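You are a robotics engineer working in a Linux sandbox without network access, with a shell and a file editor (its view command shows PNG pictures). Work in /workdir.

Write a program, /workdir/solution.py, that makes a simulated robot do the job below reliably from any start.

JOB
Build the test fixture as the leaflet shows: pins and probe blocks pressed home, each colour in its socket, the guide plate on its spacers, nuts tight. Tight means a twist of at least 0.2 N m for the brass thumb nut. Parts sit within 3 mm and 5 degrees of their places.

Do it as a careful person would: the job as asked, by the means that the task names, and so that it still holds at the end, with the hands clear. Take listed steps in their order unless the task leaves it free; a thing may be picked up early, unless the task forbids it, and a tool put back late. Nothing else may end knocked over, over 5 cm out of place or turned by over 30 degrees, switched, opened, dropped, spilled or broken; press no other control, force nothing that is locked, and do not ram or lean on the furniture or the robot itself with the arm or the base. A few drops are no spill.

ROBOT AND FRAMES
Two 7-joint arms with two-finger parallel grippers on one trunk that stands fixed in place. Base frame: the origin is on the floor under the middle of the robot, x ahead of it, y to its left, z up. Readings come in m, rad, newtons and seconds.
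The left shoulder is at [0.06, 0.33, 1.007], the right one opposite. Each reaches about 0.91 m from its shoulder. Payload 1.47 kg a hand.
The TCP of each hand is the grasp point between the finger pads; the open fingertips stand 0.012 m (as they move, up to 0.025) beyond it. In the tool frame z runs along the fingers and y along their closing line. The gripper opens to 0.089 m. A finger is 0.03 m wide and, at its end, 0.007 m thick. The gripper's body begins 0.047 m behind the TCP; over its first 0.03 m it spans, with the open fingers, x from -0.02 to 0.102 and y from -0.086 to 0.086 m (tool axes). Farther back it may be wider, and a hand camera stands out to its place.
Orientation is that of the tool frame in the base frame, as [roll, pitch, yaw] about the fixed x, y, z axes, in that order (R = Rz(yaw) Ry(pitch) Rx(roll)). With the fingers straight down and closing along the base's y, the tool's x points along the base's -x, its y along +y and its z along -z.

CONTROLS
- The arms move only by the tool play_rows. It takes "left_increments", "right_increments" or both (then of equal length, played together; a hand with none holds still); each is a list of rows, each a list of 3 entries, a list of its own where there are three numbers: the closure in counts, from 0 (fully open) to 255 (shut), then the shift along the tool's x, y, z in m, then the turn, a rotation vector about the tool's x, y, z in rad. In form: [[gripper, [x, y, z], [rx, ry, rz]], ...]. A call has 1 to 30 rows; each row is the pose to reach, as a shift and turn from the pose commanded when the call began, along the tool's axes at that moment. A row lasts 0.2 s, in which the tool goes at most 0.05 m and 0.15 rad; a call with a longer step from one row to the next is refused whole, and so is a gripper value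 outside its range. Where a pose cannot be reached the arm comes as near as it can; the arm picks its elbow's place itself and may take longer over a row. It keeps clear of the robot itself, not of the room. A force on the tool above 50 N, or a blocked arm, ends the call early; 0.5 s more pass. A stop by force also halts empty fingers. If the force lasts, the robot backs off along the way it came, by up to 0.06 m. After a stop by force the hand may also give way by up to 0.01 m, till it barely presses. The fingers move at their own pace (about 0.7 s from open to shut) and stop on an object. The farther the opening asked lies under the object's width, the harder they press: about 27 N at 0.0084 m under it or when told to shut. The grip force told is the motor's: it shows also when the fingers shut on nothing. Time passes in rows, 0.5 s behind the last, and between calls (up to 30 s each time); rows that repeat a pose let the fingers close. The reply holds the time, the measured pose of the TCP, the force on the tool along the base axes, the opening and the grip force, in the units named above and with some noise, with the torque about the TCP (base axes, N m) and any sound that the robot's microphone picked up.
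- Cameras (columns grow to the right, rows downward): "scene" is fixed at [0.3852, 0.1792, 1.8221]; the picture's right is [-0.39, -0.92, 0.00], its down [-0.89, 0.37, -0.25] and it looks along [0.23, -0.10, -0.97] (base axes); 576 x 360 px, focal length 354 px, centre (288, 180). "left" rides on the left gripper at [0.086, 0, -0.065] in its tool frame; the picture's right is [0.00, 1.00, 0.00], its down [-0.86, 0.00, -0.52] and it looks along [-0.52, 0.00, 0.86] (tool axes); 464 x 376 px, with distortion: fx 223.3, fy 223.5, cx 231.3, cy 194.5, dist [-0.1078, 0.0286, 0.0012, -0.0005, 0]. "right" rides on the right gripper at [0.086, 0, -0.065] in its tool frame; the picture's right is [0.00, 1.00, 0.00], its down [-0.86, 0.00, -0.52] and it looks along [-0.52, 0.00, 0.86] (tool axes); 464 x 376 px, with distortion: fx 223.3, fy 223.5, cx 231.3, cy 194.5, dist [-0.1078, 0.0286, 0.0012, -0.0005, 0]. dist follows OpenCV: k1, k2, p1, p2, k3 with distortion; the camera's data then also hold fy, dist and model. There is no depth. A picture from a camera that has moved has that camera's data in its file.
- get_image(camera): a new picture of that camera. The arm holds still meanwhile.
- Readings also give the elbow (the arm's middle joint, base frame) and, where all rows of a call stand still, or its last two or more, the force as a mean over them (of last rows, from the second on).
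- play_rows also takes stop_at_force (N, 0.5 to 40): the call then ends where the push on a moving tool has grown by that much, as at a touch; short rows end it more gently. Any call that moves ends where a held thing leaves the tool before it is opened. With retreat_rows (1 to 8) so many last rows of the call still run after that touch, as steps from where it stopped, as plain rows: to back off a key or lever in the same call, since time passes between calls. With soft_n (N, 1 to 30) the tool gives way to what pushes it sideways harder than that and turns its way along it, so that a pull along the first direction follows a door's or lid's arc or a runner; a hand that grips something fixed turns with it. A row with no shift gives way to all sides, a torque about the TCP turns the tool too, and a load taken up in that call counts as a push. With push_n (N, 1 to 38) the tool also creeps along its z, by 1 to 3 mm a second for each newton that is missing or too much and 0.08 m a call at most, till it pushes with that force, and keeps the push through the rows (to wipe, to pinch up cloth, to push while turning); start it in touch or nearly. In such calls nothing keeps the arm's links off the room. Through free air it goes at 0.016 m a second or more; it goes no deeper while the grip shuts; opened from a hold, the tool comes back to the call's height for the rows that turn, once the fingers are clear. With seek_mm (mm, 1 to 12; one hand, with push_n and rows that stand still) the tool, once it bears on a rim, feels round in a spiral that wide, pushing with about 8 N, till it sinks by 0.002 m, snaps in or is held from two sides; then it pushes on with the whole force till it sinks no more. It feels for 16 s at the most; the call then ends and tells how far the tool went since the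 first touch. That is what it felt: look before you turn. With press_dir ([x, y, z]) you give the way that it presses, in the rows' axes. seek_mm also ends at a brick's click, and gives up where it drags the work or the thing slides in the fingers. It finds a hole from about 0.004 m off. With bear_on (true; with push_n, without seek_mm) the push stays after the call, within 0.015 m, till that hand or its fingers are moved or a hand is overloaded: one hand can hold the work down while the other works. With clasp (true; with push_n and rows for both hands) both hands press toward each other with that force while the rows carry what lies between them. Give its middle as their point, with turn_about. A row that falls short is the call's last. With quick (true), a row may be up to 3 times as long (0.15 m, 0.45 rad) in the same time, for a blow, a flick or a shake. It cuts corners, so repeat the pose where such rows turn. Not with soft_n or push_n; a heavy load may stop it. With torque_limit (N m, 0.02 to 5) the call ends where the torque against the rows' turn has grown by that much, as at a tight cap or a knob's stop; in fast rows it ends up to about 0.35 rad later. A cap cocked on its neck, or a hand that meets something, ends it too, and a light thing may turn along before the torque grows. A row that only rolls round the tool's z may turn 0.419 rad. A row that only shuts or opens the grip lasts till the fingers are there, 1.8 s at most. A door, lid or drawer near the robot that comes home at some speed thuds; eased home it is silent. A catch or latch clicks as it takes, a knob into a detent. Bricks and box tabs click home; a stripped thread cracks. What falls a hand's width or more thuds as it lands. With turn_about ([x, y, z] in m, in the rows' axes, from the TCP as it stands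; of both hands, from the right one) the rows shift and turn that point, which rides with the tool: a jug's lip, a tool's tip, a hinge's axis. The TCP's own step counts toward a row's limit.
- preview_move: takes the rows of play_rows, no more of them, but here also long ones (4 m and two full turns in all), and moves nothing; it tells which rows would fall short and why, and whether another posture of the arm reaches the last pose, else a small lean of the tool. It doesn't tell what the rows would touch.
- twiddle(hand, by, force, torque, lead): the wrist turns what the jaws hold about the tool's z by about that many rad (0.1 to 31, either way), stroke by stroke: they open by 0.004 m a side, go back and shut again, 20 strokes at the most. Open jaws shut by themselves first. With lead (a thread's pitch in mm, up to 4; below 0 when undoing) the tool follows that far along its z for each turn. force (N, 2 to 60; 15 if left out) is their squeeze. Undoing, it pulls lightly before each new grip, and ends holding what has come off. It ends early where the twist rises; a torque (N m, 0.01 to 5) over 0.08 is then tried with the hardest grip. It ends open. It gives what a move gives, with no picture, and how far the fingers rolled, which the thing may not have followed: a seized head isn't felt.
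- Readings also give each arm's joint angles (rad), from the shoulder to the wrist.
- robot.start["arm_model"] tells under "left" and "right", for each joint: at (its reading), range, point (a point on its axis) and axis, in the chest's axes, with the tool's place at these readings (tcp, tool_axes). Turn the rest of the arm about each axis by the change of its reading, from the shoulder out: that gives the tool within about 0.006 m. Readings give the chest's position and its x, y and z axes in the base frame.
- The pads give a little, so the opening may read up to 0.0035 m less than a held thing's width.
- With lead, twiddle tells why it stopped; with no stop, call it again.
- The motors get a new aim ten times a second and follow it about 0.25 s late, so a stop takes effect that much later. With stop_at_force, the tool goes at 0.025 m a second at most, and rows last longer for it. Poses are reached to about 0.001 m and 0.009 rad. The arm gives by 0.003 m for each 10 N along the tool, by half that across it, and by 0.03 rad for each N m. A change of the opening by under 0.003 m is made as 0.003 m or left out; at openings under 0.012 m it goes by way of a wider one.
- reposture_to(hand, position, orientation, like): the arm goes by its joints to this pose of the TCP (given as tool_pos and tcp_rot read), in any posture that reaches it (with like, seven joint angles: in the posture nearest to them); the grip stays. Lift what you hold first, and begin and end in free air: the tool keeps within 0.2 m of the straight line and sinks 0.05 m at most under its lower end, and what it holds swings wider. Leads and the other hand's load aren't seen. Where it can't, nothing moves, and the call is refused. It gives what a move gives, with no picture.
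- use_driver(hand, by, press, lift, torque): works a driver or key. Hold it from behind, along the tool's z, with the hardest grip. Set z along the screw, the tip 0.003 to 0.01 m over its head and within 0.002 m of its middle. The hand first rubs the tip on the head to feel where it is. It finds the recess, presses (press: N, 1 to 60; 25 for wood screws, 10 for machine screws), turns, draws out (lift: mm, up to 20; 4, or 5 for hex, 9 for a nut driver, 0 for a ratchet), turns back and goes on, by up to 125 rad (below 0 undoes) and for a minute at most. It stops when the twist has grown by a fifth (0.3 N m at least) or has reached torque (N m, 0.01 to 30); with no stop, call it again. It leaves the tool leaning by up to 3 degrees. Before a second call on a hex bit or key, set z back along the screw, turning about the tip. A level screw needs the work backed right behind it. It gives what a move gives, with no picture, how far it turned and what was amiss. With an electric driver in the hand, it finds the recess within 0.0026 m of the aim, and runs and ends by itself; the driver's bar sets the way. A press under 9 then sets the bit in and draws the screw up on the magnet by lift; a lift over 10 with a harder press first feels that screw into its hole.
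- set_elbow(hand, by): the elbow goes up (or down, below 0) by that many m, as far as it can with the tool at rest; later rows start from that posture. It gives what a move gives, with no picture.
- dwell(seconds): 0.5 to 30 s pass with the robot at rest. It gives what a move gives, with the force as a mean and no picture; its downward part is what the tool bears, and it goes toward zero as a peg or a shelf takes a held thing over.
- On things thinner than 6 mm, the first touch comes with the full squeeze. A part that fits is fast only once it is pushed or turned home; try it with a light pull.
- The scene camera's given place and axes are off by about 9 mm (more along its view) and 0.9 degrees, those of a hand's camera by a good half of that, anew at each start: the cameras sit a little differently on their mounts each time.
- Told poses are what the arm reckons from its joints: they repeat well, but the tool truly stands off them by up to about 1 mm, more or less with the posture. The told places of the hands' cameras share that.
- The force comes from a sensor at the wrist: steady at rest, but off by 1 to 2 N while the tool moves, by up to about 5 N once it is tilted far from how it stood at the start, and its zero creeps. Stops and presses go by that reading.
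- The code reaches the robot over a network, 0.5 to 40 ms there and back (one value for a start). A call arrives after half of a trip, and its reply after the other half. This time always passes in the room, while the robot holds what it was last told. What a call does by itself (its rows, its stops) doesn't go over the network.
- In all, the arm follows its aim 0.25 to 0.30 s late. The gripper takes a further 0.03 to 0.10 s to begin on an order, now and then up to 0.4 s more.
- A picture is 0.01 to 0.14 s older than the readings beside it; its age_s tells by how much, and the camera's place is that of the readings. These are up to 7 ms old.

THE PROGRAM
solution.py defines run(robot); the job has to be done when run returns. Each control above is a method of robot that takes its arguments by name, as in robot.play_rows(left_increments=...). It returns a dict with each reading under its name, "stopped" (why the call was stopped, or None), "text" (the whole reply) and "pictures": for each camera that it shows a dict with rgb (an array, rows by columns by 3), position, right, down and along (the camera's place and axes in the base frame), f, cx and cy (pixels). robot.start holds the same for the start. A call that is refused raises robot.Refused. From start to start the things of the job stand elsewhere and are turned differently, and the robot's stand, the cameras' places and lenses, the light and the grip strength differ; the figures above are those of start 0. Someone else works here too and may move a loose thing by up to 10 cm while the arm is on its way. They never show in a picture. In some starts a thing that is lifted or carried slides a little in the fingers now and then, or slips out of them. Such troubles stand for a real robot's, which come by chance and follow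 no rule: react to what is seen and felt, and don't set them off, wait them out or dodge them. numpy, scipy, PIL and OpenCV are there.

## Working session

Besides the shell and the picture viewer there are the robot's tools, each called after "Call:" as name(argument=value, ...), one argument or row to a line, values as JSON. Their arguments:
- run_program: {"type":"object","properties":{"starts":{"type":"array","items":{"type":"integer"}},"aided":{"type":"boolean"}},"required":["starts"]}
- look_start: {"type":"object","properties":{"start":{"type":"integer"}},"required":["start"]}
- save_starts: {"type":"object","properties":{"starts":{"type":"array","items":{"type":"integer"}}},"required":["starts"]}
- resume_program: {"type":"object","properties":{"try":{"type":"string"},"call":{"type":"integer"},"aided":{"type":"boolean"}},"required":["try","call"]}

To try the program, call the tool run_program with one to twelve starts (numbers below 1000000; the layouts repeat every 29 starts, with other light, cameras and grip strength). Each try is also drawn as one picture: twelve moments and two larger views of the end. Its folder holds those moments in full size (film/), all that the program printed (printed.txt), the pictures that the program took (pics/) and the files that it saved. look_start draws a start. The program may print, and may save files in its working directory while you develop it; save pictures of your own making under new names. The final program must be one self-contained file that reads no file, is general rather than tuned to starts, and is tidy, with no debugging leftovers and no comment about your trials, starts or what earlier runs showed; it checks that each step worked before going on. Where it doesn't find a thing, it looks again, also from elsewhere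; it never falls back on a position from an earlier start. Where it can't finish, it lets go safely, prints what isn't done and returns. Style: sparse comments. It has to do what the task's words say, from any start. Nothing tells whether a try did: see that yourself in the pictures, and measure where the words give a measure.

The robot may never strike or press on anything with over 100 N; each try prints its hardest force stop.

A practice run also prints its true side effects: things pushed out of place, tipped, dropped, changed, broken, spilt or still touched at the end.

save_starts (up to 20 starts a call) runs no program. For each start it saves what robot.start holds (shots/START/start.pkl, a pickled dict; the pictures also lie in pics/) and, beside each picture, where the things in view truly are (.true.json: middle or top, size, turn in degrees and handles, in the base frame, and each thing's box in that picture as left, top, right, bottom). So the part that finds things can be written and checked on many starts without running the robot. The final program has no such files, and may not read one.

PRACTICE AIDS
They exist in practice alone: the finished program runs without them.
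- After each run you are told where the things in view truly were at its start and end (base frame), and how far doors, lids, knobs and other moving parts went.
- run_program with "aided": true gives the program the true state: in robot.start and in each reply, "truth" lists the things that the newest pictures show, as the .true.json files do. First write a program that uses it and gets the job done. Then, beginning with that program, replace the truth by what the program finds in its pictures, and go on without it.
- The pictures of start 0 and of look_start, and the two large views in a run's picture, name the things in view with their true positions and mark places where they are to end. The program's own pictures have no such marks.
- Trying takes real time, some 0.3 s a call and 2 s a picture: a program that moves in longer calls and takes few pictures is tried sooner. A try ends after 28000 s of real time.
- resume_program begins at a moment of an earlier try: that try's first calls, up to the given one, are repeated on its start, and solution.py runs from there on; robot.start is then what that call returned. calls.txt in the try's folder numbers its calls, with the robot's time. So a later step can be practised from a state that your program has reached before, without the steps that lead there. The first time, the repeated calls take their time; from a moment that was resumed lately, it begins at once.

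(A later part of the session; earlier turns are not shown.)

View /workdir/v/b.png

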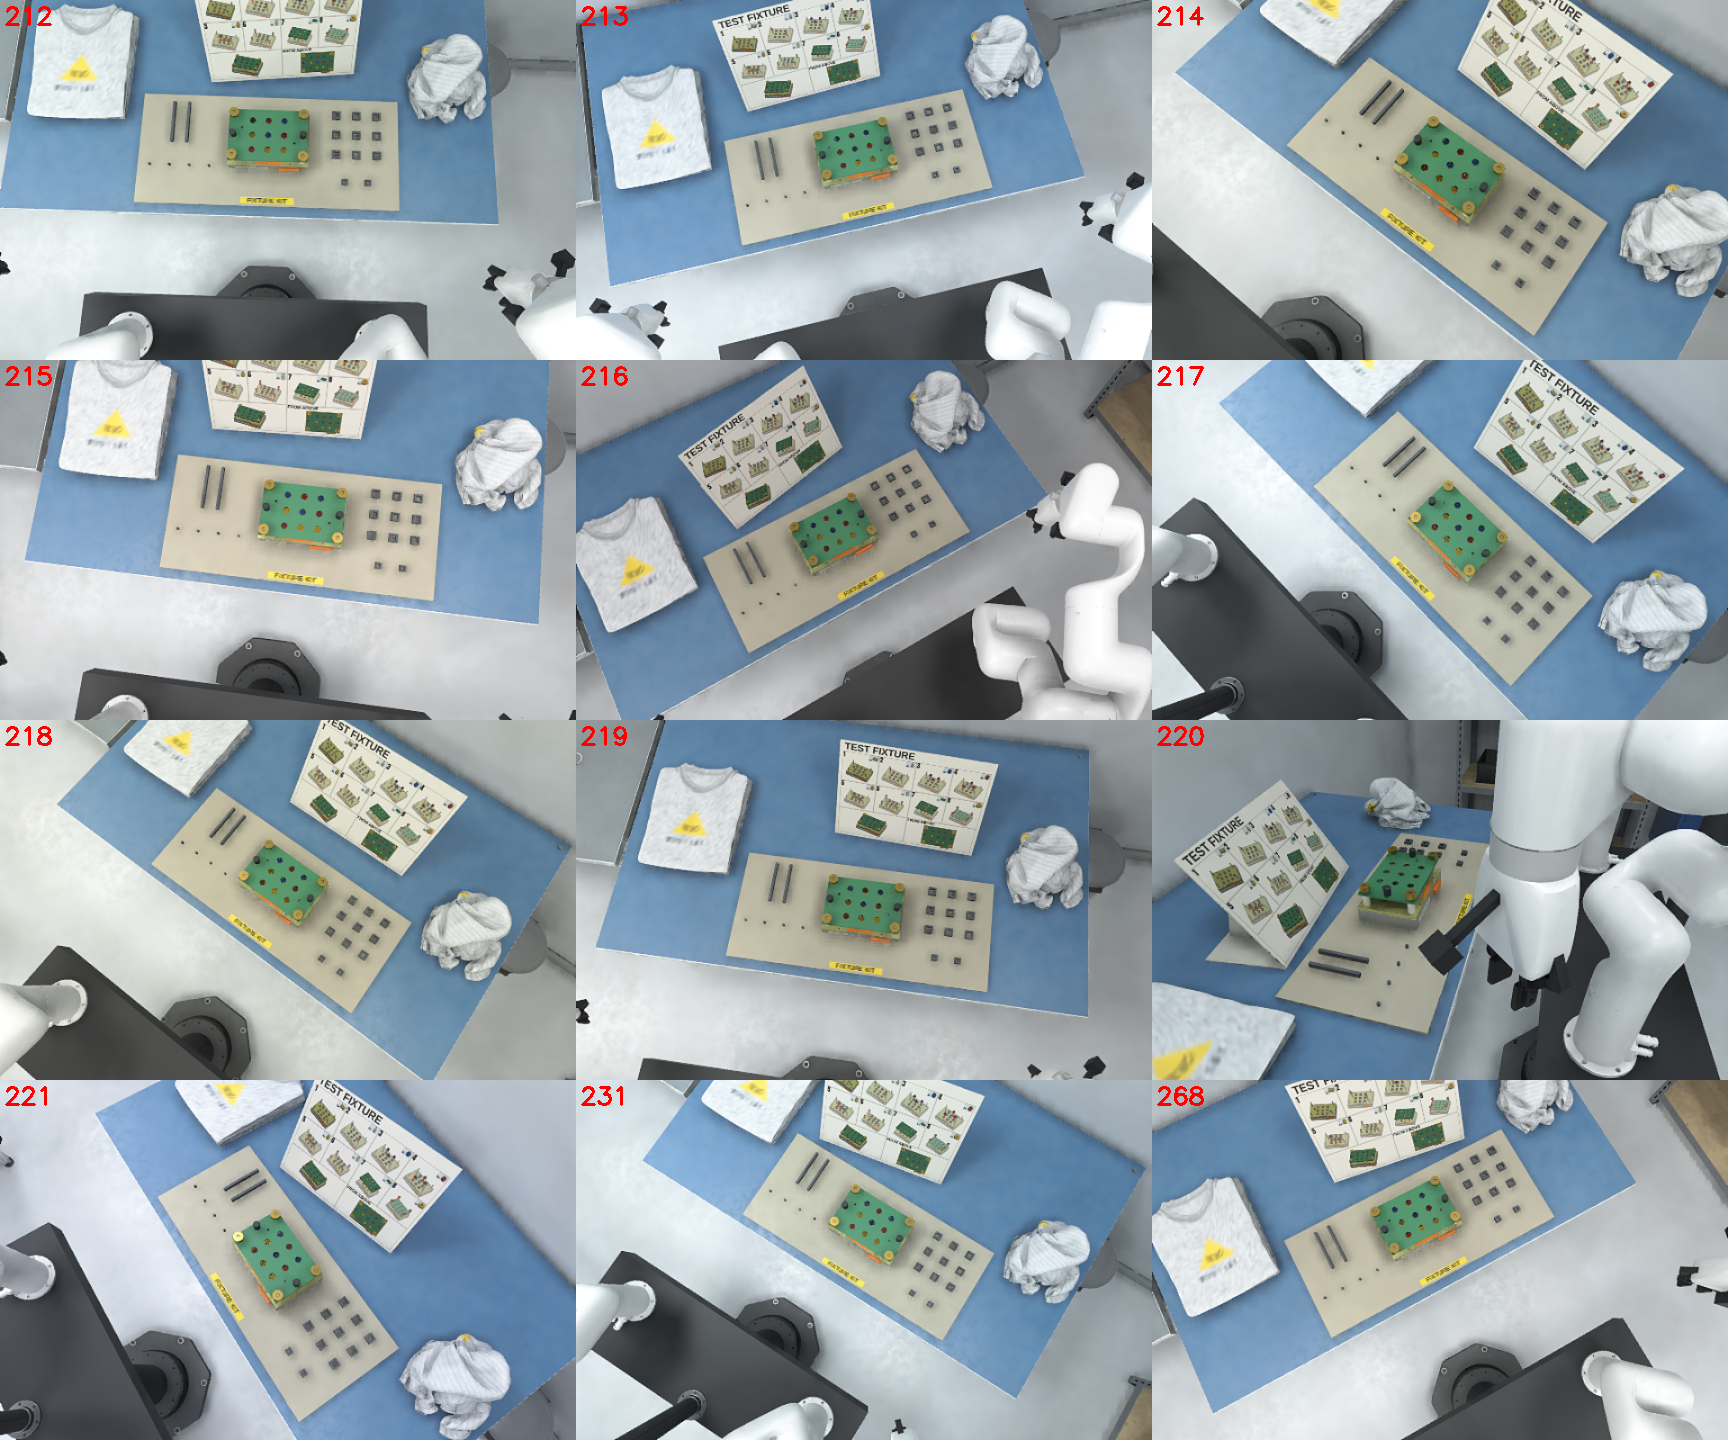

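View /workdir/v/c.png

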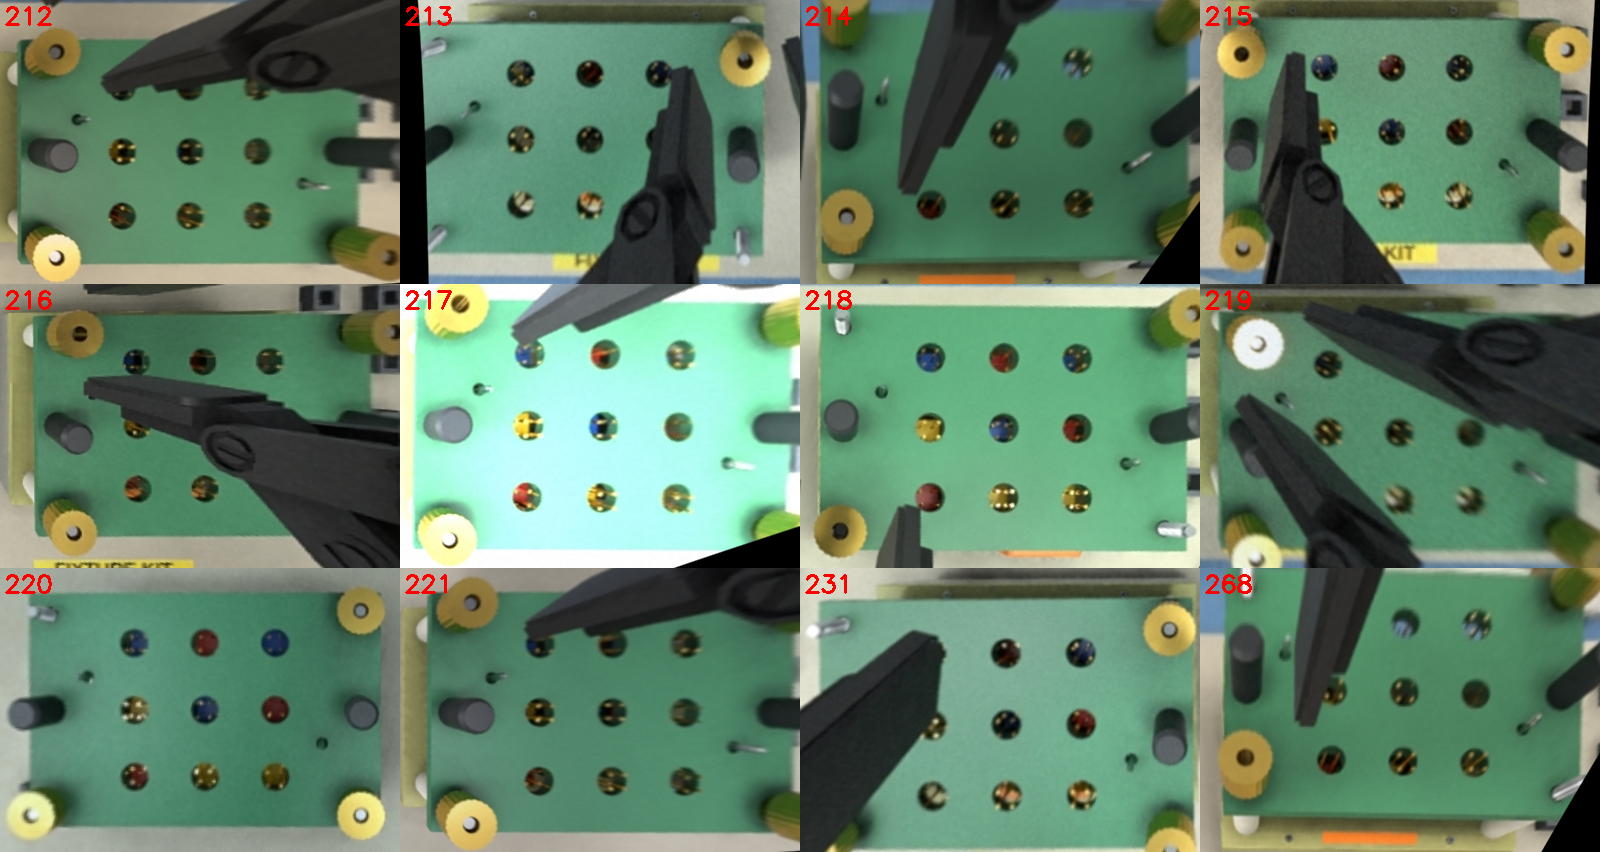

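View /workdir/v/a.png

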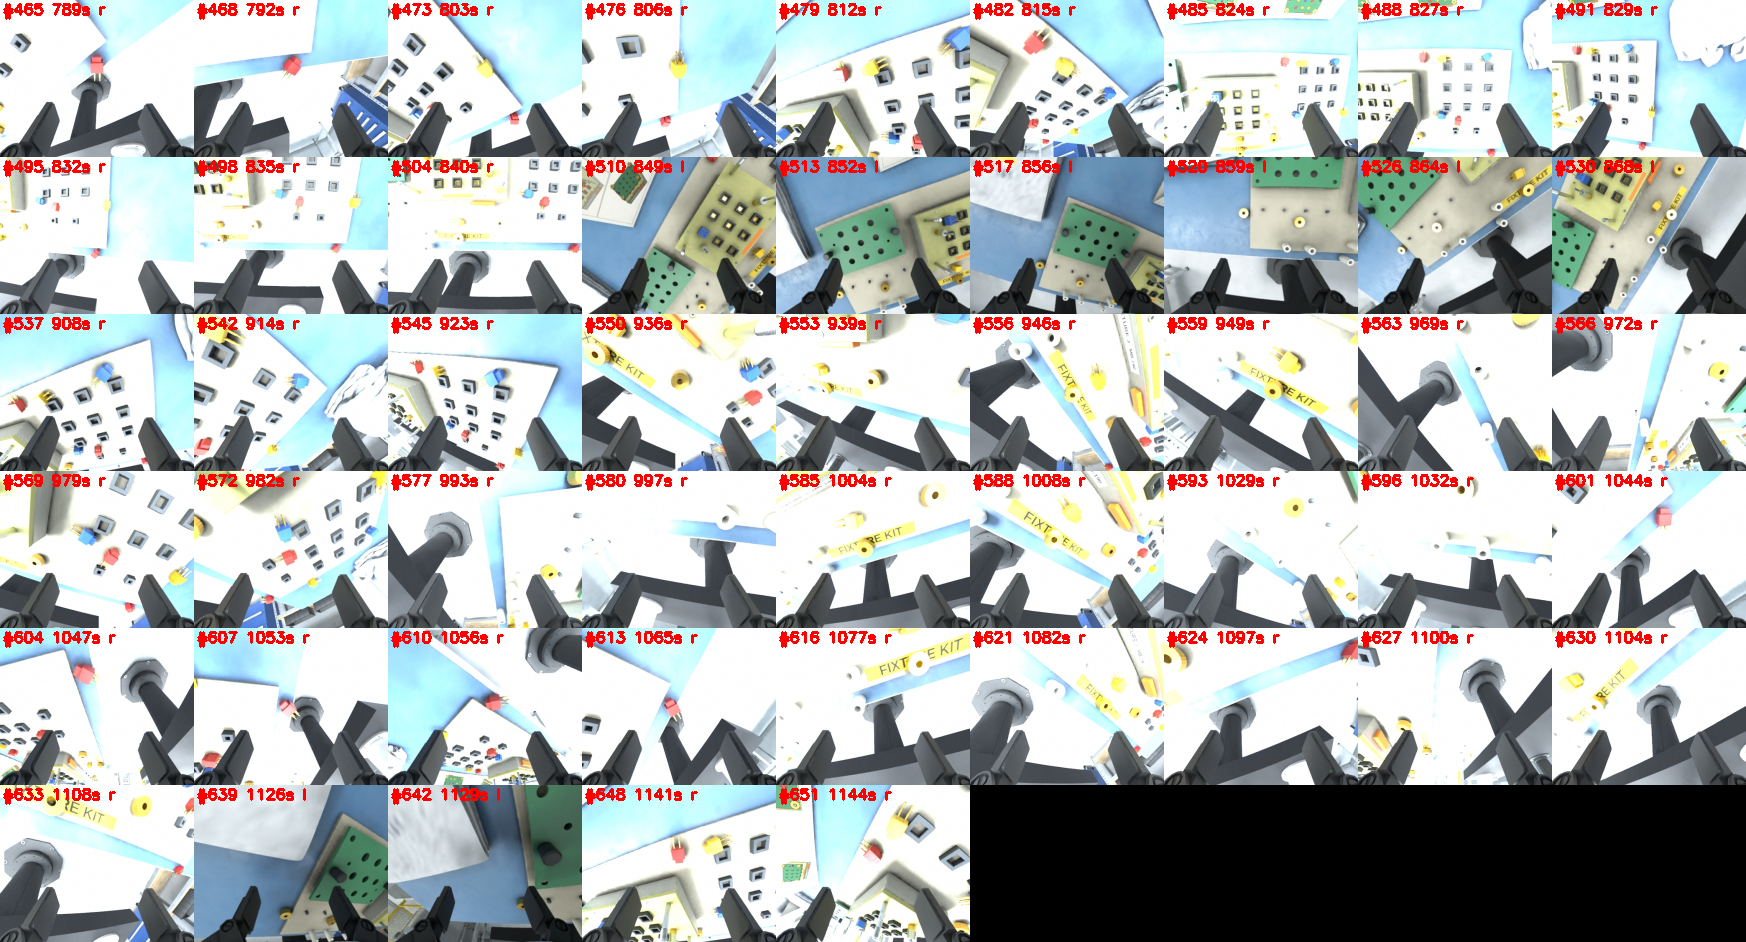

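```bash
cd /workdir && cmp solution.py runs/049_start221/solution.py && echo "identical to the tested file"; grep -nE "open\(|pickle|truth|imread|imwrite|snapshot|[^.]log\(|keep\(" solution.py; grep -nE "^(import|from) " solution.py; grep -n "#" solution.py | cut -c1-150; tail -14 solution.py
```

```text
identical to the tested file
2:from contextlib import suppress
3:from copy import copy
4:from functools import cache
5:from itertools import product
7:import cv2
8:import numpy as np
9:from scipy.ndimage import maximum_filter1d
10:from scipy.spatial.transform import Rotation
18:# ---- Vectors and poses (4 x 4 matrices), singly or in arrays
91:# ---- Shapes
170:# ---- The hand, in its tool frame
210:# ---- The kit, in mm from the middle of the fixture's deck
238:# ---- Pictures
426:# ---- Moving an arm
661:            needed = maximum_filter1d(needed, 15, mode='nearest')  # the arm cuts the corners between rows
716:# ---- Recognising the loose parts
909:# ---- Finding the large things
1057:# ---- Keeping track of the bench
1072:        self.fixture = self.tray = motion([0.6, 0, DECK_HEIGHT])  # where to look first
1331:# ---- Planning a move
1333:# A form in its seat: height over the deck (mm), how far it sinks in (mm), the push (N), the tool's most lean (degrees).
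1336:# A push fit's shoulder: the opening that sets the fingertips on it, and its height over the deck when home (mm).
1463:        over = 11 * MM * (self.form is NUT and now[2, 2] < -0.5)  # fingers that turn a nut over stand out below it
1600:        off_tray = self.part.place[2] < self.terrain.board + 3 * MM  # a pin that escapes there may roll off the table
1630:# ---- Handling the parts
1774:    if plan.form is NUT:  # its height in the hand is less certain than the way it has to sink
1933:                torque = max(torque - 0.02, LEAST_TORQUE)  # a weak grip slips before the firm torque
1947:# ---- The job
            scene.park(arm)


def run(robot):
    scene, steps = Scene(robot), None
    try:
        scene.survey()
        steps = steps_of(scene.colours)
        assemble(scene, steps)
        print('The fixture is built.')
    except Exception as trouble:
        left = 'all parts' if steps is None else ', '.join(name for name, _ in steps) or 'the last check of the nuts'
        print(f'Stopped: {trouble}. Not done: {left}.')
    stand_down(scene)
```

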